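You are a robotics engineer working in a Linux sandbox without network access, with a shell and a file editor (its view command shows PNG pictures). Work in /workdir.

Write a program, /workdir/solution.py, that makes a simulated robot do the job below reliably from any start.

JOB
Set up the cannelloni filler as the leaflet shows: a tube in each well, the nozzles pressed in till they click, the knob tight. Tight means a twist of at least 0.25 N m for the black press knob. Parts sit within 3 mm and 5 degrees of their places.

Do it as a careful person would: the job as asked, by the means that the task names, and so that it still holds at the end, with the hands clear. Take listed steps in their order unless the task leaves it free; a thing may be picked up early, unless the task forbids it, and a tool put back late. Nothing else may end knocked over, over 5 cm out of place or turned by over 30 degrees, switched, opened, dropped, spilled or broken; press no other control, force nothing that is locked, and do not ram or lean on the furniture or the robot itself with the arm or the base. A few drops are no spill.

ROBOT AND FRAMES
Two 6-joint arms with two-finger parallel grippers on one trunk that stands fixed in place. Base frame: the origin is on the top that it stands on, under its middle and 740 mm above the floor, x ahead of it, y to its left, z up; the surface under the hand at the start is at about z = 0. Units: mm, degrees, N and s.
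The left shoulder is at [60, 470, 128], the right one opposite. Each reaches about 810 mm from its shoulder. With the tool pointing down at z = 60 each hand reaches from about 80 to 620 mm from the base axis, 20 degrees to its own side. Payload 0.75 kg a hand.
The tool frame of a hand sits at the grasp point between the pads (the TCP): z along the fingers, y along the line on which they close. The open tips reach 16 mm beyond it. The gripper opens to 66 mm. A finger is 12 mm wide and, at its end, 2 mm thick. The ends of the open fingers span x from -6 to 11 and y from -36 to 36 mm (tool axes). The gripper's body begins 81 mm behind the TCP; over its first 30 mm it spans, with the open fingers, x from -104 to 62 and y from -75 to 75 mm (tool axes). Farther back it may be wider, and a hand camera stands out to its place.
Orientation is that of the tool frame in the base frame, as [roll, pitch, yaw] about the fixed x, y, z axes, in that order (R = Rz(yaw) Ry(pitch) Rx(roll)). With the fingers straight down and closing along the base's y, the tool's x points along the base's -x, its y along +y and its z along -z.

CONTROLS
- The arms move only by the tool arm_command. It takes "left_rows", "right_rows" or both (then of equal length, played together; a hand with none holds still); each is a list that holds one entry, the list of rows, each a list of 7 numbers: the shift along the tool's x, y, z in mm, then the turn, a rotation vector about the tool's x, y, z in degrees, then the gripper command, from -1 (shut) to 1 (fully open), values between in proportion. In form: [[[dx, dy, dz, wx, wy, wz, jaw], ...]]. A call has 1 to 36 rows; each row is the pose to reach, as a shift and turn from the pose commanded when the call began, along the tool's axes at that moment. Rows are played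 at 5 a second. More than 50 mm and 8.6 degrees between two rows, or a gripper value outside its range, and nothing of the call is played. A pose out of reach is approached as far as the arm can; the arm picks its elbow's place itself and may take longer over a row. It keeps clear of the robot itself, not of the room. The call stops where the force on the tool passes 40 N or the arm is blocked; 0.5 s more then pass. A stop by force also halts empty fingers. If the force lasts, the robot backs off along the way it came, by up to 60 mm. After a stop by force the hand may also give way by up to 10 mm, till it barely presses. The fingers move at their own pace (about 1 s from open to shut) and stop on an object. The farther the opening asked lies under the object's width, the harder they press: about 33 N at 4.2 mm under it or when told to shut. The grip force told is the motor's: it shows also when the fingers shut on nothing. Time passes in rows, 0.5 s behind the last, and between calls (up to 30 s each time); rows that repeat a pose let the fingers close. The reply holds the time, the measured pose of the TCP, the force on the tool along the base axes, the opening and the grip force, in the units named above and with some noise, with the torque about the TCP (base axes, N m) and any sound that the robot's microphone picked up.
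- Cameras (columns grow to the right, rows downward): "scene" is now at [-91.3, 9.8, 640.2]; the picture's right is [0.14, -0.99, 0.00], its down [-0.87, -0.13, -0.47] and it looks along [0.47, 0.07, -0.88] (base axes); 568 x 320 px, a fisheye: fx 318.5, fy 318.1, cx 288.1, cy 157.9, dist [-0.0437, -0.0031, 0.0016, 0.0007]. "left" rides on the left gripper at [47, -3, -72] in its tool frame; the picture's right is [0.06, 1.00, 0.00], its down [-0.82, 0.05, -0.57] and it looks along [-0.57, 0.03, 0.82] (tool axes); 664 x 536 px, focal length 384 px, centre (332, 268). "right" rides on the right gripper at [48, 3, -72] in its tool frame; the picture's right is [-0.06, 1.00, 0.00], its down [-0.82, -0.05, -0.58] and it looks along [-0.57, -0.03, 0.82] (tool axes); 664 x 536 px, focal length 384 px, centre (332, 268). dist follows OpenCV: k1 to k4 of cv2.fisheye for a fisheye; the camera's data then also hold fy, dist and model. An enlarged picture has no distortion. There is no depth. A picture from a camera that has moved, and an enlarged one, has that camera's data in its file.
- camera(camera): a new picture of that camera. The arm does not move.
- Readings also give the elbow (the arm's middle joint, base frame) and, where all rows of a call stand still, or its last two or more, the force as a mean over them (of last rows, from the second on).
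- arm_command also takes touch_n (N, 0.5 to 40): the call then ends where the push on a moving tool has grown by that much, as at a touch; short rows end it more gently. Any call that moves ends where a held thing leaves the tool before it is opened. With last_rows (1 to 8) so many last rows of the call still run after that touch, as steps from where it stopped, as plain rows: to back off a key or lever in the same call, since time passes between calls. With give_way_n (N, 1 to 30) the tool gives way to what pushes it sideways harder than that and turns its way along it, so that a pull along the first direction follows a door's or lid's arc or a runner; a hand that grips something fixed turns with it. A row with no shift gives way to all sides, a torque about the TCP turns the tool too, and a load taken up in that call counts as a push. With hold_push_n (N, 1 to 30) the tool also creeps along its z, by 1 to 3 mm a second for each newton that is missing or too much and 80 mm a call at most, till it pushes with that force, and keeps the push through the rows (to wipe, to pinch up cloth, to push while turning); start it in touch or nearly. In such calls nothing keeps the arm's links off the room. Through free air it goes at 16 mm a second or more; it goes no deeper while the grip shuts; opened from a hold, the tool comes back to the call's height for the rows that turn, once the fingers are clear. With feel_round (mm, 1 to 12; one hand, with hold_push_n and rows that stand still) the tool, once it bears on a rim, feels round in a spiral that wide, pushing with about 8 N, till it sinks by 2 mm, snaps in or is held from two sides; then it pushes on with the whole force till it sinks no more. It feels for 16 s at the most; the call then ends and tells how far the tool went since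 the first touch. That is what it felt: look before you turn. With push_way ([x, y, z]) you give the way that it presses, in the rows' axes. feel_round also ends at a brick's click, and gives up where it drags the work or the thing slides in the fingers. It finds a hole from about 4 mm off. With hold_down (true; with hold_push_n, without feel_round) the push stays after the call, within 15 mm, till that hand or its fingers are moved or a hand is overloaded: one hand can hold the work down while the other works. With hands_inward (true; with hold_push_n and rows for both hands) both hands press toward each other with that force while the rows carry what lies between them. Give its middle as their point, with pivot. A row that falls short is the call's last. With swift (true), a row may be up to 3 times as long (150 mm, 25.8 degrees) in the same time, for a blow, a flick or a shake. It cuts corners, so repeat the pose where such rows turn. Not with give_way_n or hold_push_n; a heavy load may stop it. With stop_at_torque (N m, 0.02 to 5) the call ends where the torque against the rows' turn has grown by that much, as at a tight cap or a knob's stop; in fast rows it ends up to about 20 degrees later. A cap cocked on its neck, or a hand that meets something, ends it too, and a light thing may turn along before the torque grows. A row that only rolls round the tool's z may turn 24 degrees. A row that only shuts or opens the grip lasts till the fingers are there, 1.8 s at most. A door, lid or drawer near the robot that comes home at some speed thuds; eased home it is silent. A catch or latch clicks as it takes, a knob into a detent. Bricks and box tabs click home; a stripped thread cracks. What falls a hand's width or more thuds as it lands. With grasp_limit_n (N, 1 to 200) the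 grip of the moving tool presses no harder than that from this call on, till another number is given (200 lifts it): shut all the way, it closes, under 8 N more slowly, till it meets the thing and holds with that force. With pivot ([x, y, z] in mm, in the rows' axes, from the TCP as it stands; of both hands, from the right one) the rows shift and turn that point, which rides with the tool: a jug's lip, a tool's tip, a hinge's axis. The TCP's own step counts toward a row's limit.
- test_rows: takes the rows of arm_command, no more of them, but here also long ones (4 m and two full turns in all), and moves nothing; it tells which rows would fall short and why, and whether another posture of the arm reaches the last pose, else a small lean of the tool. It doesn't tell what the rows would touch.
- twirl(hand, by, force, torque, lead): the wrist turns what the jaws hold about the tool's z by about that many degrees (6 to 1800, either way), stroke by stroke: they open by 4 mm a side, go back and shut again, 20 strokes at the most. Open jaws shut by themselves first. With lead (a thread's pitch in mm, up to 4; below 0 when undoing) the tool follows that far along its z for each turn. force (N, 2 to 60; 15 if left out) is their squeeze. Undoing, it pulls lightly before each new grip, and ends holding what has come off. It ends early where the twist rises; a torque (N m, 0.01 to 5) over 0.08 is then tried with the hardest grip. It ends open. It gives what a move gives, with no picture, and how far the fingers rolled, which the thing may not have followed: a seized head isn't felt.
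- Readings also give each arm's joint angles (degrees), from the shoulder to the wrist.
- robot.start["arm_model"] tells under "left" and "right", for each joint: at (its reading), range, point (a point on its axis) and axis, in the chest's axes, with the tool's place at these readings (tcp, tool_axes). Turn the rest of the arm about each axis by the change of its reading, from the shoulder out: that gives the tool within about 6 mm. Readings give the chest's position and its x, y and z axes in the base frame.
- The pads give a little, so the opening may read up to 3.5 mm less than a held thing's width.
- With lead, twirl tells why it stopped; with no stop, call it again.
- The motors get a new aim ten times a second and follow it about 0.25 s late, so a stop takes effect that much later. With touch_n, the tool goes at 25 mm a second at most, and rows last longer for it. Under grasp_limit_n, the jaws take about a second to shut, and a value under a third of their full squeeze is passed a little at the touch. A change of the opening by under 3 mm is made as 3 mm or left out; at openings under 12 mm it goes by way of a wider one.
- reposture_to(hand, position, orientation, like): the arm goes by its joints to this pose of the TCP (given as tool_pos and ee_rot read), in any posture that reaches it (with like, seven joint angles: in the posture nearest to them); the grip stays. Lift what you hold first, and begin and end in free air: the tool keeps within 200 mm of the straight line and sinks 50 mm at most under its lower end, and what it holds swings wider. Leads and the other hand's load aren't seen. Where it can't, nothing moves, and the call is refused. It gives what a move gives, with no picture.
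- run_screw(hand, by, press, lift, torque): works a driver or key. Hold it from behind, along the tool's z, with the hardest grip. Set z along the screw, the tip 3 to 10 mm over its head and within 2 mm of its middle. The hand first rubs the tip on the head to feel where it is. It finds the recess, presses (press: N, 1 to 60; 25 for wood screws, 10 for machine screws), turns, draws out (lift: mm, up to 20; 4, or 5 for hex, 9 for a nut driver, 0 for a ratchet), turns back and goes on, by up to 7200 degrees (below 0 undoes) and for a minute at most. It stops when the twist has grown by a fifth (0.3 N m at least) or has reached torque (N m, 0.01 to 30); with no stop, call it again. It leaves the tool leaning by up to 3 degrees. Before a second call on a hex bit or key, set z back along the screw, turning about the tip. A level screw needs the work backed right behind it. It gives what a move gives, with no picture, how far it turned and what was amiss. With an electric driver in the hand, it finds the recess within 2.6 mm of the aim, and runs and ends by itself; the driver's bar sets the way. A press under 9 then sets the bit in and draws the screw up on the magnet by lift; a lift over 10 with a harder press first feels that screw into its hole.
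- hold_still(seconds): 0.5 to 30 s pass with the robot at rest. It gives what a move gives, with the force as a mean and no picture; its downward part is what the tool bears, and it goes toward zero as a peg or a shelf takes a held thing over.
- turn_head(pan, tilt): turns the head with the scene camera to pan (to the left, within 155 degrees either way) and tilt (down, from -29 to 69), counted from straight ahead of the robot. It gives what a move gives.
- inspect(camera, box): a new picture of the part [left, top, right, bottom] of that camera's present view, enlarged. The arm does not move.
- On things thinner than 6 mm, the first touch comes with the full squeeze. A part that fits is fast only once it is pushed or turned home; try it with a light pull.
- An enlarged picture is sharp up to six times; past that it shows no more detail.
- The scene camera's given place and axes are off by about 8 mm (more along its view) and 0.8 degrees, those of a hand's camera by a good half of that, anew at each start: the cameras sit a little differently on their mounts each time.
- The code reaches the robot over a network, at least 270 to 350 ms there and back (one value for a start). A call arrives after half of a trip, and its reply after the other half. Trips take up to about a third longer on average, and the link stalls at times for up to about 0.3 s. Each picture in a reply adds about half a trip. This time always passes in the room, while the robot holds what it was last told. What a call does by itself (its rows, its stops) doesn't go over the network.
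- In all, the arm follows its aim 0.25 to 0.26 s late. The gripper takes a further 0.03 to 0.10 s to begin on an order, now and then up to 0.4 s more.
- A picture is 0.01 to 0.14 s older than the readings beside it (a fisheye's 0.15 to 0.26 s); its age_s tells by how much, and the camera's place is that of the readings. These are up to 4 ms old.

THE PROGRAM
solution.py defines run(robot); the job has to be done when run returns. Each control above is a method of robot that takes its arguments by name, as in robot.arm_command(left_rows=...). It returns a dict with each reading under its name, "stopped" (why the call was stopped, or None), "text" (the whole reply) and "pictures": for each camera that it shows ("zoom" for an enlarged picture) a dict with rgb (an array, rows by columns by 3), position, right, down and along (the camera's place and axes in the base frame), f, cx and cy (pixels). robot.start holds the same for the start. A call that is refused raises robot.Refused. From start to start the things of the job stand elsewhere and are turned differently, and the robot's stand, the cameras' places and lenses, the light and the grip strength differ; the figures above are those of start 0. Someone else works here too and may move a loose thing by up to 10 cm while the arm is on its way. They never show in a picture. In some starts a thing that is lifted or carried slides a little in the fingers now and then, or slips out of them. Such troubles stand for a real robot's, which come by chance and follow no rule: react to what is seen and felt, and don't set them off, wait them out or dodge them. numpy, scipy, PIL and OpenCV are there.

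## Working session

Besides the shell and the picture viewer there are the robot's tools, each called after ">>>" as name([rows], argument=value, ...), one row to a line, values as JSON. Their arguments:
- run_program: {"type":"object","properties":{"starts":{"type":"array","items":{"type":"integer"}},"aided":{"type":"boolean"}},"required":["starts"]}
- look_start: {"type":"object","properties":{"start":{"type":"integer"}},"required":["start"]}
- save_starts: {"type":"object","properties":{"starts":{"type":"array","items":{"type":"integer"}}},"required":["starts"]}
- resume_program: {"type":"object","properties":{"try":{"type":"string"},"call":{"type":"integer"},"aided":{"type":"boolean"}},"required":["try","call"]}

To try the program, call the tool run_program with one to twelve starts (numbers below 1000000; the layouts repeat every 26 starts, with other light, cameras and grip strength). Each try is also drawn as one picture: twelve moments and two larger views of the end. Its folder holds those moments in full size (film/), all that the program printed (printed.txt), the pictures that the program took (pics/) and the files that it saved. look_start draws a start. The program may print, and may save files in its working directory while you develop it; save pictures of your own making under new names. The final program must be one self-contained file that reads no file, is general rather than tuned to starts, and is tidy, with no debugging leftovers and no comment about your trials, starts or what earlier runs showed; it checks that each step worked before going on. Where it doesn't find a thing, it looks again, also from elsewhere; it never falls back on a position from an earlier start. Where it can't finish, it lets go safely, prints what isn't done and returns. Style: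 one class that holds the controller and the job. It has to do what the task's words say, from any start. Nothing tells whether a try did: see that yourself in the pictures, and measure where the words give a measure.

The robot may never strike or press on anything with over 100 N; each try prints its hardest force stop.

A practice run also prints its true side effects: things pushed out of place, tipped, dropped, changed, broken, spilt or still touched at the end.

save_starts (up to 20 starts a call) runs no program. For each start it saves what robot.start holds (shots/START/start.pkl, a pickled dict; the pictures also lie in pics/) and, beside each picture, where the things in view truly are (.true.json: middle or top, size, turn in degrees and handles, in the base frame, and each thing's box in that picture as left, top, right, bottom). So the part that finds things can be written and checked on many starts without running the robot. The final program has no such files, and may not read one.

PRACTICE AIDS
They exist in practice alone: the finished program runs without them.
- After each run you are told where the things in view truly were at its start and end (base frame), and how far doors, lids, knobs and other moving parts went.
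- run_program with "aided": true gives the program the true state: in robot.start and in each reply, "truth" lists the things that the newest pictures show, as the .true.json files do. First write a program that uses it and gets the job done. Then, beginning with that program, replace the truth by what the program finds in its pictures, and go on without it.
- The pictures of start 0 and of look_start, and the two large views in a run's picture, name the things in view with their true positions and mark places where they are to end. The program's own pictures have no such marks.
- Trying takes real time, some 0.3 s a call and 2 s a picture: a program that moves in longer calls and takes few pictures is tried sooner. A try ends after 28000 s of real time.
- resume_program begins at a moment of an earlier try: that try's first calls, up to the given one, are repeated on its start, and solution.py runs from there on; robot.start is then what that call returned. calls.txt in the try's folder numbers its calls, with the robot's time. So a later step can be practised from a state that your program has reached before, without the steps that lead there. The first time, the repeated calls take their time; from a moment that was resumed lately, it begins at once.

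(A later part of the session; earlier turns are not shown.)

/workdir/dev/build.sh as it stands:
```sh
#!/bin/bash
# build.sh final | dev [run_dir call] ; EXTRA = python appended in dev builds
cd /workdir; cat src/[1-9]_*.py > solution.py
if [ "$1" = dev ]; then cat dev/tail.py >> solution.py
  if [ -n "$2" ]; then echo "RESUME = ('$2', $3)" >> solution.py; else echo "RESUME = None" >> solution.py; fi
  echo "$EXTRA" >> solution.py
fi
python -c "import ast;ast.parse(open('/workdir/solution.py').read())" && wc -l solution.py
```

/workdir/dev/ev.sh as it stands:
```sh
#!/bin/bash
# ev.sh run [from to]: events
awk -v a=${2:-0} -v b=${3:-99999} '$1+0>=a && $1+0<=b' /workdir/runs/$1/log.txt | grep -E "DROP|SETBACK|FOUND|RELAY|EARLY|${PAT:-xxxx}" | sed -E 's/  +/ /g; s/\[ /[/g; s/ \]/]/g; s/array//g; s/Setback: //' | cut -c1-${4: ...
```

View /workdir/runs/034_start82/film.png

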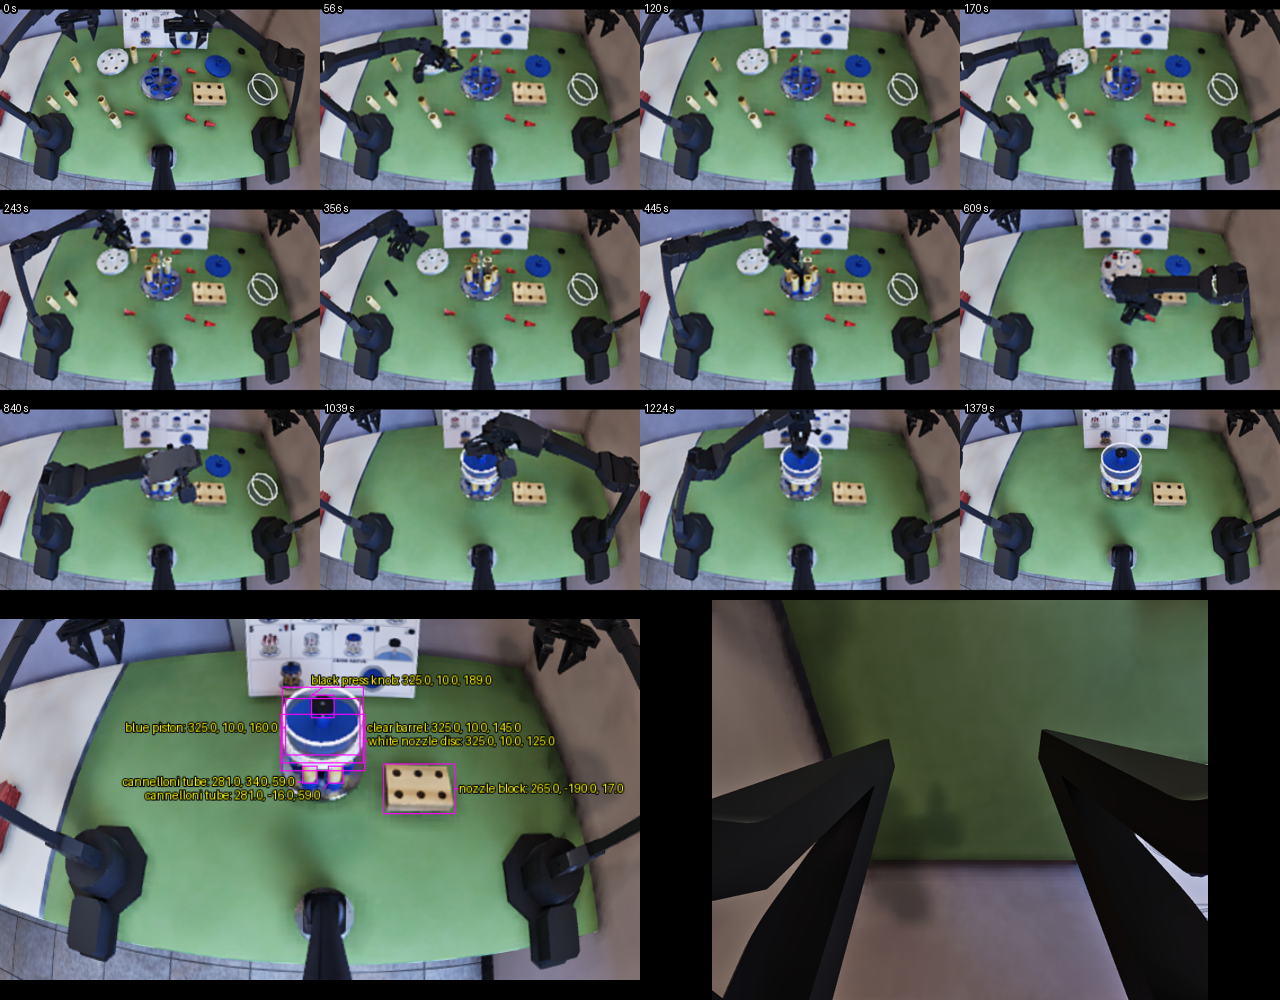

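```bash
cd /workdir && bash dev/ev.sh 034_start105 255 275 200 2>&1 | tail -30; ls runs/034_start105
```

```text
266 SETBACK the right arm does not reach so far.
calls.txt
ck
film
film.png
log.txt
ov
pics
printed.txt
servo.pkl
solution.py
tape
```

```bash
cd /workdir && bash dev/build.sh final && grep -nE "open\(|truth|pickle|imwrite|\.save\(|print\(" solution.py; head -20 solution.py; python -m pyflakes solution.py 2>&1 | head
```

```text
1828 solution.py
1791:            print('Setback: %s.' % setback)
1824:        print('Not done: %s.' % ', '.join(left) if left else 'The filler is set up.')
"""Sets up the cannelloni filler as its leaflet shows.

The head camera finds the parts. Pictures of the filler's base calibrate both arms and their
cameras. Each part is then looked at from close by, picked up, measured in the grip, put in its
place and checked there. Lengths are in mm, angles in degrees, and poses are 4 x 4 matrices.
"""
from collections import Counter
from types import SimpleNamespace as Record

import cv2
import numpy as np
from scipy.spatial import ConvexHull
from scipy.spatial.transform import Rotation

X, Y, Z = 0, 1, 2
norm = np.linalg.norm


# ---- Poses. All of these also take stacks of their arguments.
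python3.13: No module named pyflakes
```

>>> run_program(starts=[13,14,15])

```text
start 13: the program ran to its end; ended at 1206 s after 517 calls; force stops 0; side effects: none; picture: runs/035_start13/film.png
truly, at the start (base frame, mm): cannelloni tube middle [314.0, 340.0, 45.0], turned -168.0 degrees; cannelloni tube middle [144.0, 81.0, 45.0], turned -29.0 degrees; cannelloni tube middle [116.0, 273.0, 45.0], turned 80.0 degrees; cannelloni tube middle [109.0, 17.0, 45.0], turned -93.0 degrees; cannelloni tube middle [437.0, 387.0, 45.0], turned -78.0 degrees; cannelloni tube middle [74.0, 322.0, 45.0], turned -88.0 degrees; black spacer sleeve middle [335.0, 209.0, 48.0], turned -102.0 degrees; white nozzle disc middle [445.0, 245.0, 15.0], turned -90.0 degrees; clear barrel middle [302.0, -385.0, 28.0], turned -91.0 degrees; blue piston middle [435.0, -215.0, 20.0], turned -88.0 degrees; red nozzle middle [252.0, 136.0, 10.0], turned 12.0 degrees; red nozzle middle [120.0, -165.0, 10.0], turned -158.0 degrees; red nozzle middle [175.0, -85.0, 10.0], turned -21.0 degrees; red nozzle middle [466.0, -64.0, 10.0], turned -146.0 degrees; red nozzle middle [425.0, -332.0, 10.0], turned 45.0 degrees; red nozzle middle [115.0, -286.0, 10.0], turned -99.0 degrees
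truly, at the end (base frame, mm): cannelloni tube middle [281.0, -16.0, 59.0], turned -117.0 degrees; cannelloni tube middle [325.0, -41.0, 59.0], turned -149.0 degrees; cannelloni tube middle [283.0, 35.0, 59.0], turned 114.0 degrees; white nozzle disc middle [325.0, 10.0, 125.0], turned -90.0 degrees; clear barrel middle [325.0, 10.0, 145.0], turned 135.0 degrees; blue piston middle [326.0, 10.0, 160.0], turned -106.0 degrees; red nozzle middle [325.0, -40.0, 111.0], turned -72.0 degrees; red nozzle middle [368.0, -15.0, 111.0], turned -46.0 degrees; red nozzle middle [282.0, -15.0, 111.0], turned -174.0 degrees; red nozzle middle [282.0, 35.0, 111.0], turned 161.0 degrees; red nozzle middle [368.0, 35.0, 111.0], turned 87.0 degrees; black press knob middle [325.0, 10.0, 189.0], turned -61.0 degrees; nozzle block middle [265.0, -190.0, 17.0], turned -90.0 degrees
Setback: the barrel is not where it was.
The filler is set up.

start 14: the program ran to its end; ended at 1164 s after 500 calls; force stops 0; side effects: none; picture: runs/035_start14/film.png
truly, at the start (base frame, mm): cannelloni tube middle [268.0, 307.0, 45.0], turned 111.0 degrees; cannelloni tube middle [470.0, 155.0, 45.0], turned 54.0 degrees; cannelloni tube middle [121.0, 323.0, 45.0], turned -128.0 degrees; cannelloni tube middle [266.0, 366.0, 45.0], turned 97.0 degrees; cannelloni tube middle [141.0, 117.0, 45.0], turned -23.0 degrees; cannelloni tube middle [329.0, 337.0, 45.0], turned 103.0 degrees; black spacer sleeve middle [352.0, 405.0, 48.0], turned -169.0 degrees; white nozzle disc middle [481.0, 328.0, 15.0], turned 83.0 degrees; clear barrel middle [305.0, -439.0, 28.0], turned -88.0 degrees; blue piston middle [435.0, -170.0, 20.0], turned -88.0 degrees; red nozzle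 middle [87.0, -228.0, 10.0], turned -115.0 degrees; red nozzle middle [154.0, -128.0, 10.0], turned 33.0 degrees; red nozzle middle [339.0, -282.0, 10.0], turned -1.0 degrees; red nozzle middle [161.0, 1.0, 10.0], turned 103.0 degrees; red nozzle middle [223.0, -294.0, 10.0], turned -165.0 degrees; red nozzle middle [438.0, -453.0, 10.0], turned 174.0 degrees
truly, at the end (base frame, mm): cannelloni tube middle [281.0, 36.0, 59.0], turned 63.0 degrees; cannelloni tube middle [280.0, -16.0, 59.0], turned -23.0 degrees; white nozzle disc middle [325.0, 10.0, 125.0], turned -90.0 degrees; clear barrel middle [325.0, 11.0, 145.0], turned 162.0 degrees; blue piston middle [325.0, 11.0, 160.0], turned 27.0 degrees; red nozzle middle [325.0, 60.0, 111.0], turned 77.0 degrees; red nozzle middle [282.0, -15.0, 111.0], turned -148.0 degrees; red nozzle middle [368.0, 35.0, 111.0], turned 34.0 degrees; red nozzle middle [325.0, -40.0, 111.0], turned -56.0 degrees; red nozzle middle [282.0, 35.0, 111.0], turned 138.0 degrees; red nozzle middle [368.0, -15.0, 111.0], turned -45.0 degrees; black press knob middle [325.0, 10.0, 189.0], turned 21.0 degrees; nozzle block middle [265.0, -190.0, 17.0], turned -90.0 degrees
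The filler is set up.

start 15: the program ran to its end; ended at 1199 s after 519 calls; force stops 0; side effects: none; picture: runs/035_start15/film.png
truly, at the start (base frame, mm): cannelloni tube middle [289.0, 311.0, 45.0], turned -30.0 degrees; cannelloni tube middle [162.0, 207.0, 45.0], turned -174.0 degrees; cannelloni tube middle [171.0, 279.0, 45.0], turned -161.0 degrees; cannelloni tube middle [227.0, 231.0, 45.0], turned -113.0 degrees; cannelloni tube middle [239.0, 440.0, 45.0], turned 12.0 degrees; cannelloni tube middle [294.0, 185.0, 45.0], turned 23.0 degrees; black spacer sleeve middle [346.0, 421.0, 48.0], turned -89.0 degrees; white nozzle disc middle [445.0, 295.0, 15.0], turned -90.0 degrees; clear barrel middle [381.0, -361.0, 28.0], turned 95.0 degrees; blue piston middle [429.0, -152.0, 20.0], turned -9.0 degrees; red nozzle middle [272.0, -264.0, 10.0], turned -71.0 degrees; red nozzle middle [151.0, 46.0, 10.0], turned 161.0 degrees; red nozzle middle [90.0, -105.0, 10.0], turned 52.0 degrees; red nozzle middle [97.0, -208.0, 10.0], turned 31.0 degrees; red nozzle middle [476.0, 50.0, 10.0], turned -133.0 degrees; red nozzle middle [162.0, -46.0, 10.0], turned -60.0 degrees
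truly, at the end (base frame, mm): cannelloni tube middle [281.0, 86.0, 59.0], turned -116.0 degrees; cannelloni tube middle [282.0, 35.0, 59.0], turned -78.0 degrees; white nozzle disc middle [325.0, 60.0, 125.0], turned -90.0 degrees; clear barrel middle [325.0, 60.0, 145.0], turned 55.0 degrees; blue piston middle [325.0, 61.0, 160.0], turned -69.0 degrees; red nozzle middle [326.0, 10.0, 111.0], turned -76.0 degrees; red nozzle middle [282.0, 35.0, 111.0], turned -161.0 degrees; red nozzle middle [369.0, 36.0, 111.0], turned -38.0 degrees; red nozzle middle [282.0, 85.0, 111.0], turned 160.0 degrees; red nozzle middle [368.0, 86.0, 111.0], turned 49.0 degrees; red nozzle middle [325.0, 110.0, 111.0], turned 100.0 degrees; black press knob middle [325.0, 60.0, 189.0], turned 130.0 degrees; nozzle block middle [265.0, -140.0, 17.0], turned -90.0 degrees
The filler is set up.
```

View /workdir/runs/035_start13/film.png

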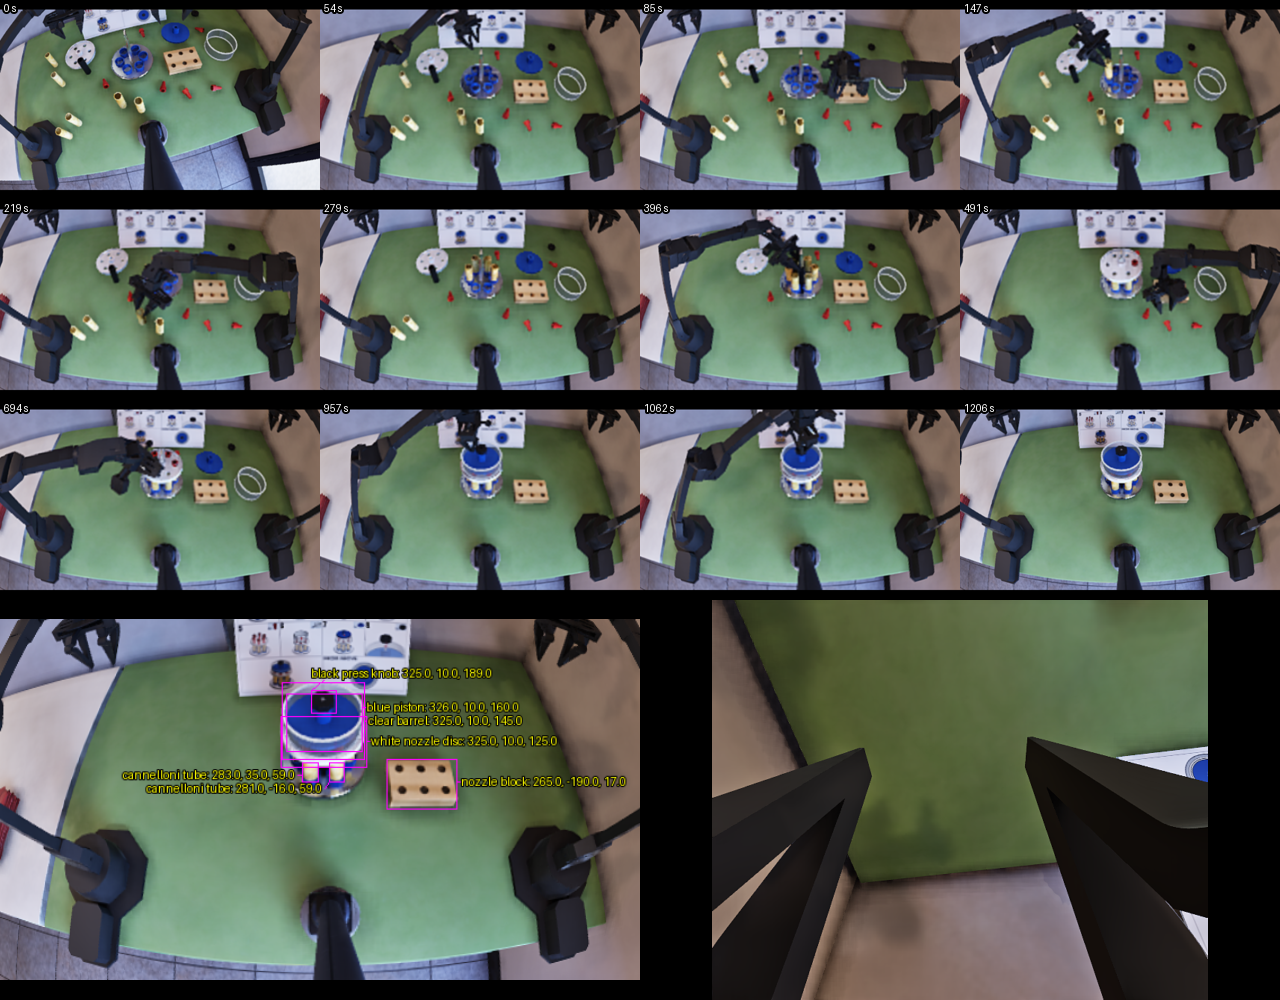

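```bash
cd /workdir; ls runs/035_start13; ls runs/035_start13/pics | wc -l; ls runs/035_start13/pics | tail -8; head -5 runs/035_start13/calls.txt | cut -c1-400; tail -12 runs/035_start13/calls.txt | cut -c1-400
```

```text
calls.txt
film
film.png
pics
printed.txt
solution.py
236
521_left.json
521_left.png
533_left.json
533_left.png
544_left.json
544_left.png
564_left.json
564_left.png
1 2.9 s arm_command
2 4.0 s reposture_to
3 7.4 s arm_command
4 8.5 s reposture_to
5 10.1 s turn_head
506 1188.4 s arm_command
507 1189.7 s arm_command
508 1191.0 s arm_command
509 1192.3 s arm_command
510 1193.5 s arm_command
511 1195.2 s arm_command
512 1195.5 s camera
513 1199.2 s arm_command
514 1202.7 s arm_command
515 1203.8 s reposture_to
516 1205.3 s arm_command
517 1206.3 s reposture_to
```

>>> run_program(starts=[16,17,18,19,20,21,22,23,24,25])

```text
start 16: the program ran to its end; ended at 1304 s after 556 calls; force stops 0; side effects: none; picture: runs/036_start16/film.png
truly, at the start (base frame, mm): cannelloni tube middle [147.0, 336.0, 45.0], turned -78.0 degrees; cannelloni tube middle [240.0, 145.0, 45.0], turned -54.0 degrees; cannelloni tube middle [488.0, -24.0, 45.0], turned 40.0 degrees; cannelloni tube middle [301.0, 154.0, 45.0], turned -20.0 degrees; cannelloni tube middle [290.0, 215.0, 45.0], turned 176.0 degrees; cannelloni tube middle [337.0, 460.0, 45.0], turned 174.0 degrees; black spacer sleeve middle [369.0, 161.0, 48.0], turned 125.0 degrees; white nozzle disc middle [524.0, 387.0, 15.0], turned 72.0 degrees; clear barrel middle [246.0, -433.0, 28.0], turned 84.0 degrees; blue piston middle [481.0, -374.0, 20.0], turned -177.0 degrees; red nozzle middle [345.0, -191.0, 10.0], turned 174.0 degrees; red nozzle middle [340.0, -123.0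, 10.0], turned 57.0 degrees; red nozzle middle [357.0, -313.0, 10.0], turned 4.0 degrees; red nozzle middle [279.0, -300.0, 10.0], turned 11.0 degrees; red nozzle middle [226.0, -286.0, 10.0], turned 108.0 degrees; red nozzle middle [447.0, -197.0, 10.0], turned 178.0 degrees
truly, at the end (base frame, mm): cannelloni tube middle [283.0, 35.0, 59.0], turned 90.0 degrees; cannelloni tube middle [325.0, -38.0, 59.0], turned 23.0 degrees; cannelloni tube middle [369.0, 34.0, 59.0], turned 145.0 degrees; cannelloni tube middle [283.0, -14.0, 59.0], turned 40.0 degrees; white nozzle disc middle [325.0, 10.0, 125.0], turned -91.0 degrees; clear barrel middle [325.0, 11.0, 145.0], turned -17.0 degrees; blue piston middle [325.0, 11.0, 160.0], turned -83.0 degrees; red nozzle middle [324.0, -40.0, 111.0], turned -71.0 degrees; red nozzle middle [369.0, 34.0, 111.0], turned 96.0 degrees; red nozzle middle [368.0, -16.0, 111.0], turned -40.0 degrees; red nozzle middle [326.0, 60.0, 111.0], turned 76.0 degrees; red nozzle middle [282.0, 35.0, 111.0], turned -100.0 degrees; red nozzle middle [281.0, -15.0, 111.0], turned -155.0 degrees; black press knob middle [325.0, 10.0, 189.0], turned -90.0 degrees; nozzle block middle [260.0, -191.0, 17.0], turned -87.0 degrees
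Setback: the right arm was stopped: stopped in row 29 (right hand): the arm was blocked (upper arm on something outside); the commanded pose is now the measured one.
The filler is set up.

start 17: the program ran to its end; ended at 1232 s after 538 calls; force stops 0; side effects: none; picture: runs/036_start17/film.png
truly, at the start (base frame, mm): cannelloni tube middle [184.0, -17.0, 45.0], turned 165.0 degrees; cannelloni tube middle [87.0, 327.0, 45.0], turned -115.0 degrees; cannelloni tube middle [453.0, 28.0, 45.0], turned -92.0 degrees; cannelloni tube middle [232.0, 371.0, 45.0], turned 175.0 degrees; cannelloni tube middle [262.0, 99.0, 45.0], turned 96.0 degrees; cannelloni tube middle [307.0, 351.0, 45.0], turned 73.0 degrees; black spacer sleeve middle [312.0, 204.0, 48.0], turned 149.0 degrees; white nozzle disc middle [433.0, 191.0, 15.0], turned -93.0 degrees; clear barrel middle [319.0, -448.0, 28.0], turned -90.0 degrees; blue piston middle [395.0, -245.0, 20.0], turned -87.0 degrees; red nozzle middle [426.0, -412.0, 10.0], turned 91.0 degrees; red nozzle middle [58.0, -259.0, 10.0], turned -130.0 degrees; red nozzle middle [475.0, -31.0, 10.0], turned -117.0 degrees; red nozzle middle [142.0, -185.0, 10.0], turned 107.0 degrees; red nozzle middle [530.0, -286.0, 10.0], turned 36.0 degrees; red nozzle middle [139.0, -267.0, 10.0], turned 24.0 degrees
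truly, at the end (base frame, mm): cannelloni tube middle [325.0, -90.0, 59.0], turned 139.0 degrees; cannelloni tube middle [282.0, -66.0, 59.0], turned 122.0 degrees; cannelloni tube middle [369.0, -64.0, 59.0], turned -32.0 degrees; cannelloni tube middle [324.0, 9.0, 59.0], turned -18.0 degrees; cannelloni tube middle [369.0, -15.0, 59.0], turned 137.0 degrees; cannelloni tube middle [282.0, -16.0, 59.0], turned 103.0 degrees; black spacer sleeve middle [325.0, -40.0, 62.0], turned -105.0 degrees; white nozzle disc middle [325.0, -40.0, 125.0], turned -90.0 degrees; clear barrel middle [325.0, -40.0, 145.0], turned 152.0 degrees; blue piston middle [325.0, -41.0, 160.0], turned -112.0 degrees; red nozzle middle [281.0, -15.0, 111.0], turned 167.0 degrees; red nozzle middle [281.0, -65.0, 111.0], turned 171.0 degrees; red nozzle middle [325.0, 10.0, 111.0], turned 116.0 degrees; red nozzle middle [324.0, -90.0, 111.0], turned -85.0 degrees; red nozzle middle [368.0, -66.0, 111.0], turned -47.0 degrees; red nozzle middle [368.0, -16.0, 111.0], turned 55.0 degrees
The filler is set up.

start 18: the program ran to its end; ended at 1163 s after 496 calls; force stops 0; side effects: none; picture: runs/036_start18/film.png
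truly, at the start (base frame, mm): cannelloni tube middle [144.0, 75.0, 45.0], turned 66.0 degrees; cannelloni tube middle [308.0, 171.0, 45.0], turned -110.0 degrees; cannelloni tube middle [204.0, 36.0, 45.0], turned 177.0 degrees; cannelloni tube middle [276.0, 342.0, 45.0], turned -132.0 degrees; cannelloni tube middle [194.0, 331.0, 45.0], turned 106.0 degrees; cannelloni tube middle [334.0, 417.0, 45.0], turned 19.0 degrees; black spacer sleeve middle [498.0, 54.0, 48.0], turned -23.0 degrees; white nozzle disc middle [439.0, 255.0, 15.0], turned -90.0 degrees; clear barrel middle [250.0, -479.0, 28.0], turned 35.0 degrees; blue piston middle [418.0, -220.0, 20.0], turned 180.0 degrees; red nozzle middle [490.0, -108.0, 10.0], turned 27.0 degrees; red nozzle middle [185.0, 173.0, 10.0], turned 135.0 degrees; red nozzle middle [590.0, -331.0, 10.0], turned -48.0 degrees; red nozzle middle [444.0, 126.0, 10.0], turned 88.0 degrees; red nozzle middle [155.0, -229.0, 10.0], turned -92.0 degrees; red nozzle middle [414.0, -365.0, 10.0], turned 13.0 degrees
truly, at the end (base frame, mm): cannelloni tube middle [369.0, -14.0, 59.0], turned 172.0 degrees; cannelloni tube middle [281.0, -15.0, 59.0], turned 103.0 degrees; cannelloni tube middle [282.0, 36.0, 59.0], turned -102.0 degrees; black spacer sleeve middle [325.0, 10.0, 62.0], turned -52.0 degrees; white nozzle disc middle [325.0, 10.0, 125.0], turned -90.0 degrees; clear barrel middle [325.0, 11.0, 145.0], turned -75.0 degrees; blue piston middle [324.0, 11.0, 160.0], turned -45.0 degrees; red nozzle middle [325.0, -40.0, 111.0], turned -82.0 degrees; red nozzle middle [282.0, -15.0, 111.0], turned -140.0 degrees; red nozzle middle [325.0, 60.0, 111.0], turned 66.0 degrees; red nozzle middle [368.0, -15.0,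 111.0], turned -43.0 degrees; black press knob middle [325.0, 11.0, 189.0], turned 63.0 degrees; nozzle block middle [265.0, -190.0, 17.0], turned -90.0 degrees
The filler is set up.

start 19: the program ran to its end; ended at 1251 s after 552 calls; force stops 0; side effects: none; picture: runs/036_start19/film.png
truly, at the start (base frame, mm): cannelloni tube middle [188.0, 163.0, 45.0], turned -85.0 degrees; cannelloni tube middle [244.0, 427.0, 45.0], turned -85.0 degrees; cannelloni tube middle [181.0, -71.0, 45.0], turned -119.0 degrees; cannelloni tube middle [108.0, 290.0, 45.0], turned 138.0 degrees; cannelloni tube middle [359.0, 157.0, 45.0], turned 179.0 degrees; cannelloni tube middle [313.0, 264.0, 45.0], turned -137.0 degrees; black spacer sleeve middle [263.0, 169.0, 48.0], turned -138.0 degrees; white nozzle disc middle [435.0, 401.0, 15.0], turned -20.0 degrees; clear barrel middle [327.0, -449.0, 28.0], turned 178.0 degrees; blue piston middle [427.0, -223.0, 20.0], turned 168.0 degrees; red nozzle middle [98.0, -285.0, 10.0], turned -168.0 degrees; red nozzle middle [81.0, -118.0, 10.0], turned 10.0 degrees; red nozzle middle [528.0, -370.0, 10.0], turned -25.0 degrees; red nozzle middle [475.0, -35.0, 10.0], turned 154.0 degrees; red nozzle middle [160.0, -206.0, 10.0], turned 117.0 degrees; red nozzle middle [446.0, -373.0, 10.0], turned 162.0 degrees
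truly, at the end (base frame, mm): cannelloni tube middle [281.0, 36.0, 59.0], turned 26.0 degrees; cannelloni tube middle [367.0, -14.0, 59.0], turned -173.0 degrees; cannelloni tube middle [281.0, -15.0, 59.0], turned 16.0 degrees; white nozzle disc middle [325.0, 10.0, 125.0], turned 149.0 degrees; clear barrel middle [325.0, 11.0, 145.0], turned 56.0 degrees; blue piston middle [324.0, 11.0, 160.0], turned -63.0 degrees; red nozzle middle [369.0, 35.0, 111.0], turned 67.0 degrees; red nozzle middle [326.0, 60.0, 111.0], turned 95.0 degrees; red nozzle middle [324.0, -40.0, 111.0], turned -74.0 degrees; red nozzle middle [282.0, 36.0, 111.0], turned 156.0 degrees; red nozzle middle [281.0, -14.0, 111.0], turned -150.0 degrees; red nozzle middle [368.0, -15.0, 111.0], turned -41.0 degrees; black press knob middle [325.0, 10.0, 189.0], turned -62.0 degrees; nozzle block middle [265.0, -190.0, 17.0], turned -90.0 degrees
The filler is set up.

start 20: the program ran to its end; ended at 1195 s after 530 calls; force stops 0; side effects: none; picture: runs/036_start20/film.png
truly, at the start (base frame, mm): cannelloni tube middle [251.0, 250.0, 45.0], turned 14.0 degrees; cannelloni tube middle [73.0, 307.0, 45.0], turned 75.0 degrees; cannelloni tube middle [145.0, 341.0, 45.0], turned -24.0 degrees; cannelloni tube middle [423.0, 88.0, 45.0], turned 27.0 degrees; cannelloni tube middle [322.0, 522.0, 45.0], turned 81.0 degrees; cannelloni tube middle [95.0, 223.0, 45.0], turned 148.0 degrees; black spacer sleeve middle [81.0, -31.0, 48.0], turned -123.0 degrees; white nozzle disc middle [395.0, 295.0, 15.0], turned -90.0 degrees; clear barrel middle [245.0, -369.0, 28.0], turned 62.0 degrees; blue piston middle [392.0, -152.0, 20.0], turned -87.0 degrees;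 red nozzle middle [421.0, 27.0, 10.0], turned 37.0 degrees; red nozzle middle [73.0, -149.0, 10.0], turned -76.0 degrees; red nozzle middle [289.0, -212.0, 10.0], turned 86.0 degrees; red nozzle middle [58.0, -228.0, 10.0], turned 97.0 degrees; red nozzle middle [78.0, 93.0, 10.0], turned -84.0 degrees; red nozzle middle [148.0, -163.0, 10.0], turned 77.0 degrees
truly, at the end (base frame, mm): cannelloni tube middle [232.0, 36.0, 59.0], turned 136.0 degrees; cannelloni tube middle [231.0, 85.0, 59.0], turned -58.0 degrees; black spacer sleeve middle [275.0, 60.0, 62.0], turned -173.0 degrees; white nozzle disc middle [276.0, 60.0, 125.0], turned -89.0 degrees; clear barrel middle [277.0, 61.0, 145.0], turned -69.0 degrees; blue piston middle [275.0, 60.0, 160.0], turned 42.0 degrees; red nozzle middle [276.0, 10.0, 111.0], turned -73.0 degrees; red nozzle middle [275.0, 110.0, 111.0], turned 55.0 degrees; red nozzle middle [319.0, 36.0, 111.0], turned -38.0 degrees; red nozzle middle [232.0, 84.0, 111.0], turned 130.0 degrees; red nozzle middle [233.0, 35.0, 111.0], turned -123.0 degrees; black press knob middle [275.0, 60.0, 189.0], turned -147.0 degrees; nozzle block middle [215.0, -140.0, 17.0], turned -90.0 degrees
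The filler is set up.

start 21: the program ran to its end; ended at 1293 s after 578 calls; force stops 0; side effects: none; picture: runs/036_start21/film.png
truly, at the start (base frame, mm): cannelloni tube middle [330.0, 293.0, 45.0], turned 50.0 degrees; cannelloni tube middle [177.0, 40.0, 45.0], turned 125.0 degrees; cannelloni tube middle [108.0, 75.0, 45.0], turned 131.0 degrees; cannelloni tube middle [208.0, 263.0, 45.0], turned 74.0 degrees; cannelloni tube middle [483.0, 246.0, 45.0], turned -43.0 degrees; cannelloni tube middle [98.0, -87.0, 45.0], turned 107.0 degrees; black spacer sleeve middle [277.0, 81.0, 48.0], turned 17.0 degrees; white nozzle disc middle [433.0, 117.0, 15.0], turned -91.0 degrees; clear barrel middle [254.0, -532.0, 28.0], turned -175.0 degrees; blue piston middle [445.0, -305.0, 20.0], turned -90.0 degrees; red nozzle middle [179.0, -37.0, 10.0], turned -63.0 degrees; red nozzle middle [600.0, -519.0, 10.0], turned 42.0 degrees; red nozzle middle [129.0, -173.0, 10.0], turned 141.0 degrees; red nozzle middle [347.0, -319.0, 10.0], turned 33.0 degrees; red nozzle middle [233.0, -420.0, 10.0], turned -1.0 degrees; red nozzle middle [453.0, -150.0, 10.0], turned 159.0 degrees
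truly, at the end (base frame, mm): cannelloni tube middle [325.0, -140.0, 59.0], turned 101.0 degrees; cannelloni tube middle [325.0, -39.0, 59.0], turned -123.0 degrees; cannelloni tube middle [283.0, -65.0, 59.0], turned 133.0 degrees; cannelloni tube middle [282.0, -116.0, 59.0], turned 1.0 degrees; cannelloni tube middle [369.0, -113.0, 59.0], turned 91.0 degrees; white nozzle disc middle [326.0, -90.0, 125.0], turned -30.0 degrees; clear barrel middle [325.0, -89.0, 145.0], turned 97.0 degrees; blue piston middle [325.0, -89.0, 160.0], turned -103.0 degrees; red nozzle middle [326.0, -40.0, 111.0], turned 89.0 degrees; red nozzle middle [369.0, -115.0, 111.0], turned -62.0 degrees; red nozzle middle [326.0, -140.0, 111.0], turned -69.0 degrees; red nozzle middle [282.0, -65.0, 111.0], turned 144.0 degrees; red nozzle middle [369.0, -65.0, 111.0], turned 54.0 degrees; red nozzle middle [282.0, -115.0, 111.0], turned -169.0 degrees; black press knob middle [325.0, -90.0, 189.0], turned 112.0 degrees; nozzle block middle [265.0, -290.0, 17.0], turned -90.0 degrees
Setback: the tube does not go in.
Setback: the piston is not where it was.
The filler is set up.

start 22: the program ran to its end; ended at 1385 s after 588 calls; force stops 0; side effects: none; picture: runs/036_start22/film.png
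truly, at the start (base frame, mm): cannelloni tube middle [374.0, 138.0, 45.0], turned -104.0 degrees; cannelloni tube middle [201.0, 160.0, 45.0], turned -102.0 degrees; cannelloni tube middle [110.0, 60.0, 45.0], turned -97.0 degrees; cannelloni tube middle [326.0, 376.0, 45.0], turned 6.0 degrees; cannelloni tube middle [53.0, 200.0, 45.0], turned 155.0 degrees; cannelloni tube middle [143.0, 315.0, 45.0], turned -57.0 degrees; black spacer sleeve middle [195.0, -72.0, 48.0], turned -133.0 degrees; white nozzle disc middle [501.0, 363.0, 15.0], turned -87.0 degrees; clear barrel middle [305.0, -375.0, 28.0], turned -90.0 degrees; blue piston middle [435.0, -196.0, 20.0], turned -92.0 degrees; red nozzle middle [573.0, -263.0, 10.0], turned 144.0 degrees; red nozzle middle [472.0, 8.0, 10.0], turned -179.0 degrees; red nozzle middle [86.0, -293.0, 10.0], turned 112.0 degrees; red nozzle middle [139.0, -41.0, 10.0], turned -102.0 degrees; red nozzle middle [143.0, -293.0, 10.0], turned 98.0 degrees; red nozzle middle [497.0, -77.0, 10.0], turned 19.0 degrees
truly, at the end (base frame, mm): cannelloni tube middle [282.0, -15.0, 59.0], turned 87.0 degrees; cannelloni tube middle [282.0, 36.0, 59.0], turned 114.0 degrees; black spacer sleeve middle [325.0, 11.0, 62.0], turned -153.0 degrees; white nozzle disc middle [325.0, 11.0, 125.0], turned -91.0 degrees; clear barrel middle [326.0, 11.0, 145.0], turned 157.0 degrees; blue piston middle [325.0, 11.0, 160.0], turned 34.0 degrees; red nozzle middle [282.0, 36.0, 111.0], turned 134.0 degrees; red nozzle middle [281.0, -14.0, 111.0], turned -134.0 degrees; red nozzle middle [368.0, -15.0, 111.0], turned -56.0 degrees; red nozzle middle [326.0, 61.0, 111.0], turned 75.0 degrees; red nozzle middle [369.0, 35.0, 111.0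], turned 74.0 degrees; red nozzle middle [324.0, -39.0, 111.0], turned -67.0 degrees; black press knob middle [325.0, 10.0, 189.0], turned -132.0 degrees; nozzle block middle [265.0, -190.0, 17.0], turned -90.0 degrees
Setback: the nozzle is not where it was.
The filler is set up.

start 23: the program ran to its end; ended at 1235 s after 519 calls; force stops 0; side effects: none; picture: runs/036_start23/film.png
truly, at the start (base frame, mm): cannelloni tube middle [406.0, 356.0, 45.0], turned -18.0 degrees; cannelloni tube middle [296.0, 405.0, 45.0], turned 123.0 degrees; cannelloni tube middle [155.0, 282.0, 45.0], turned 115.0 degrees; cannelloni tube middle [321.0, 323.0, 45.0], turned 109.0 degrees; cannelloni tube middle [221.0, 355.0, 45.0], turned -58.0 degrees; cannelloni tube middle [76.0, 239.0, 45.0], turned -152.0 degrees; black spacer sleeve middle [236.0, 262.0, 48.0], turned -87.0 degrees; white nozzle disc middle [445.0, 245.0, 15.0], turned -90.0 degrees; clear barrel middle [283.0, -459.0, 28.0], turned 165.0 degrees; blue piston middle [401.0, -187.0, 20.0], turned -83.0 degrees; red nozzle middle [199.0, 151.0, 10.0], turned 177.0 degrees; red nozzle middle [508.0, -357.0, 10.0], turned 84.0 degrees; red nozzle middle [316.0, -314.0, 10.0], turned -124.0 degrees; red nozzle middle [184.0, 1.0, 10.0], turned -37.0 degrees; red nozzle middle [453.0, -12.0, 10.0], turned -151.0 degrees; red nozzle middle [213.0, -310.0, 10.0], turned 12.0 degrees
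truly, at the end (base frame, mm): cannelloni tube middle [324.0, -40.0, 59.0], turned -93.0 degrees; cannelloni tube middle [281.0, 34.0, 59.0], turned -85.0 degrees; cannelloni tube middle [281.0, -15.0, 59.0], turned 68.0 degrees; white nozzle disc middle [325.0, 10.0, 125.0], turned -90.0 degrees; clear barrel middle [326.0, 10.0, 145.0], turned 52.0 degrees; blue piston middle [325.0, 10.0, 160.0], turned -102.0 degrees; red nozzle middle [282.0, 35.0, 111.0], turned 164.0 degrees; red nozzle middle [325.0, -40.0, 111.0], turned -69.0 degrees; red nozzle middle [368.0, -15.0, 111.0], turned -50.0 degrees; red nozzle middle [368.0, 35.0, 111.0], turned 34.0 degrees; red nozzle middle [282.0, -15.0, 111.0], turned -155.0 degrees; black press knob middle [325.0, 10.0, 189.0], turned -165.0 degrees; nozzle block middle [265.0, -190.0, 17.0], turned -90.0 degrees
Setback: the right arm was stopped: stopped in row 6 (right hand): the arm was blocked (upper arm on something outside); the commanded pose is now the measured one.
The filler is set up.

start 24: the program ran to its end; ended at 842 s after 392 calls; force stops 0; side effects: none; picture: runs/036_start24/film.png
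truly, at the start (base frame, mm): cannelloni tube middle [143.0, 198.0, 45.0], turned -72.0 degrees; cannelloni tube middle [247.0, 330.0, 45.0], turned -15.0 degrees; cannelloni tube middle [248.0, 226.0, 45.0], turned -95.0 degrees; cannelloni tube middle [418.0, 179.0, 45.0], turned -152.0 degrees; cannelloni tube middle [267.0, 498.0, 45.0], turned 42.0 degrees; cannelloni tube middle [92.0, 119.0, 45.0], turned 74.0 degrees; black spacer sleeve middle [408.0, 41.0, 48.0], turned -62.0 degrees; white nozzle disc middle [368.0, 305.0, 15.0], turned -84.0 degrees; clear barrel middle [255.0, -325.0, 28.0], turned -90.0 degrees; blue piston middle [374.0, -162.0, 20.0], turned -94.0 degrees; red nozzle middle [100.0, -150.0, 10.0], turned -117.0 degrees; red nozzle middle [13.0, -267.0, 10.0], turned 78.0 degrees; red nozzle middle [28.0, -156.0, 10.0], turned 40.0 degrees; red nozzle middle [65.0, -247.0, 10.0], turned -156.0 degrees; red nozzle middle [369.0, -349.0, 10.0], turned -86.0 degrees; red nozzle middle [120.0, -60.0, 10.0], turned -53.0 degrees
truly, at the end (base frame, mm): cannelloni tube middle [231.0, 35.0, 59.0], turned 58.0 degrees; cannelloni tube middle [318.0, 84.0, 59.0], turned -103.0 degrees; cannelloni tube middle [274.0, 109.0, 59.0], turned 178.0 degrees; cannelloni tube middle [231.0, 84.0, 59.0], turned -111.0 degrees; cannelloni tube middle [276.0, 10.0, 59.0], turned 58.0 degrees; black spacer sleeve middle [276.0, 59.0, 62.0], turned -83.0 degrees; white nozzle disc middle [275.0, 60.0, 125.0], turned 90.0 degrees; clear barrel middle [255.0, -325.0, 28.0], turned -90.0 degrees; blue piston middle [374.0, -162.0, 20.0], turned -94.0 degrees; red nozzle middle [319.0, 85.0, 111.0], turned 20.0 degrees; red nozzle middle [13.0, -267.0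, 10.0], turned 78.0 degrees; red nozzle middle [232.0, 85.0, 111.0], turned 151.0 degrees; red nozzle middle [275.0, 110.0, 111.0], turned 49.0 degrees; red nozzle middle [276.0, 10.0, 111.0], turned -73.0 degrees; red nozzle middle [319.0, 35.0, 111.0], turned -45.0 degrees; black press knob middle [440.0, -334.0, 10.0], turned 14.0 degrees
Setback: the right arm was stopped: stopped in row 14 (right hand): the arm was blocked; the commanded pose is now the measured one.
Setback: the right arm was stopped: stopped in row 15 (right hand): the arm was blocked; the commanded pose is now the measured one.
Setback: the right arm was stopped: stopped in row 15 (right hand): the arm was blocked; the commanded pose is now the measured one.
Setback: the right arm was stopped: stopped in row 15 (right hand): the arm was blocked (upper arm on something outside); the commanded pose is now the measured one.
Setback: the right arm was stopped: stopped in row 15 (right hand): the arm was blocked; the commanded pose is now the measured one.
Setback: the right arm was stopped: stopped in row 15 (right hand): the arm was blocked (upper arm on something outside); the commanded pose is now the measured one.
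Setback: the right arm was stopped: stopped in row 15 (right hand): the arm was blocked (upper arm on something outside); the commanded pose is now the measured one.
Setback: the right arm was stopped: stopped in row 15 (right hand): the arm was blocked (upper arm on something outside); the commanded pose is now the measured one.
Setback: the right arm was stopped: stopped in row 15 (right hand): the arm was blocked; the commanded pose is now the measured one.
Setback: the right arm was stopped: stopped in row 15 (right hand): the arm was blocked (upper arm on something outside); the commanded pose is now the measured one.
Not done: 1 nozzle, 1 barrel, 1 piston, 1 knob, tightening.

start 25: the program ran to its end; ended at 1232 s after 534 calls; force stops 0; side effects: none; picture: runs/036_start25/film.png
truly, at the start (base frame, mm): cannelloni tube middle [504.0, 399.0, 45.0], turned -22.0 degrees; cannelloni tube middle [397.0, 445.0, 45.0], turned 10.0 degrees; cannelloni tube middle [417.0, 515.0, 45.0], turned -55.0 degrees; cannelloni tube middle [233.0, 286.0, 45.0], turned 29.0 degrees; cannelloni tube middle [156.0, 93.0, 45.0], turned -171.0 degrees; cannelloni tube middle [291.0, 267.0, 45.0], turned 36.0 degrees; black spacer sleeve middle [168.0, 340.0, 48.0], turned -96.0 degrees; white nozzle disc middle [440.0, 264.0, 15.0], turned -94.0 degrees; clear barrel middle [267.0, -462.0, 28.0], turned -75.0 degrees; blue piston middle [409.0, -251.0, 20.0], turned -82.0 degrees; red nozzle middle [172.0, -5.0, 10.0], turned -163.0 degrees; red nozzle middle [153.0, -66.0, 10.0], turned 154.0 degrees; red nozzle middle [445.0, -449.0, 10.0], turned 41.0 degrees; red nozzle middle [213.0, 208.0, 10.0], turned -94.0 degrees; red nozzle middle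 [455.0, -124.0, 10.0], turned 17.0 degrees; red nozzle middle [85.0, -299.0, 10.0], turned -50.0 degrees
truly, at the end (base frame, mm): cannelloni tube middle [264.0, -10.0, 59.0], turned 39.0 degrees; cannelloni tube middle [271.0, 40.0, 59.0], turned 140.0 degrees; white nozzle disc middle [311.0, 8.0, 125.0], turned -99.0 degrees; clear barrel middle [310.0, 8.0, 145.0], turned 156.0 degrees; blue piston middle [311.0, 9.0, 160.0], turned -113.0 degrees; red nozzle middle [357.0, 26.0, 111.0], turned 18.0 degrees; red nozzle middle [264.0, -10.0, 111.0], turned -163.0 degrees; red nozzle middle [303.0, -41.0, 111.0], turned -91.0 degrees; red nozzle middle [350.0, -23.0, 111.0], turned -68.0 degrees; red nozzle middle [272.0, 39.0, 111.0], turned 148.0 degrees; black press knob middle [311.0, 8.0, 189.0], turned -154.0 degrees; nozzle block middle [265.0, -190.0, 17.0], turned -90.0 degrees
The filler is set up.
```

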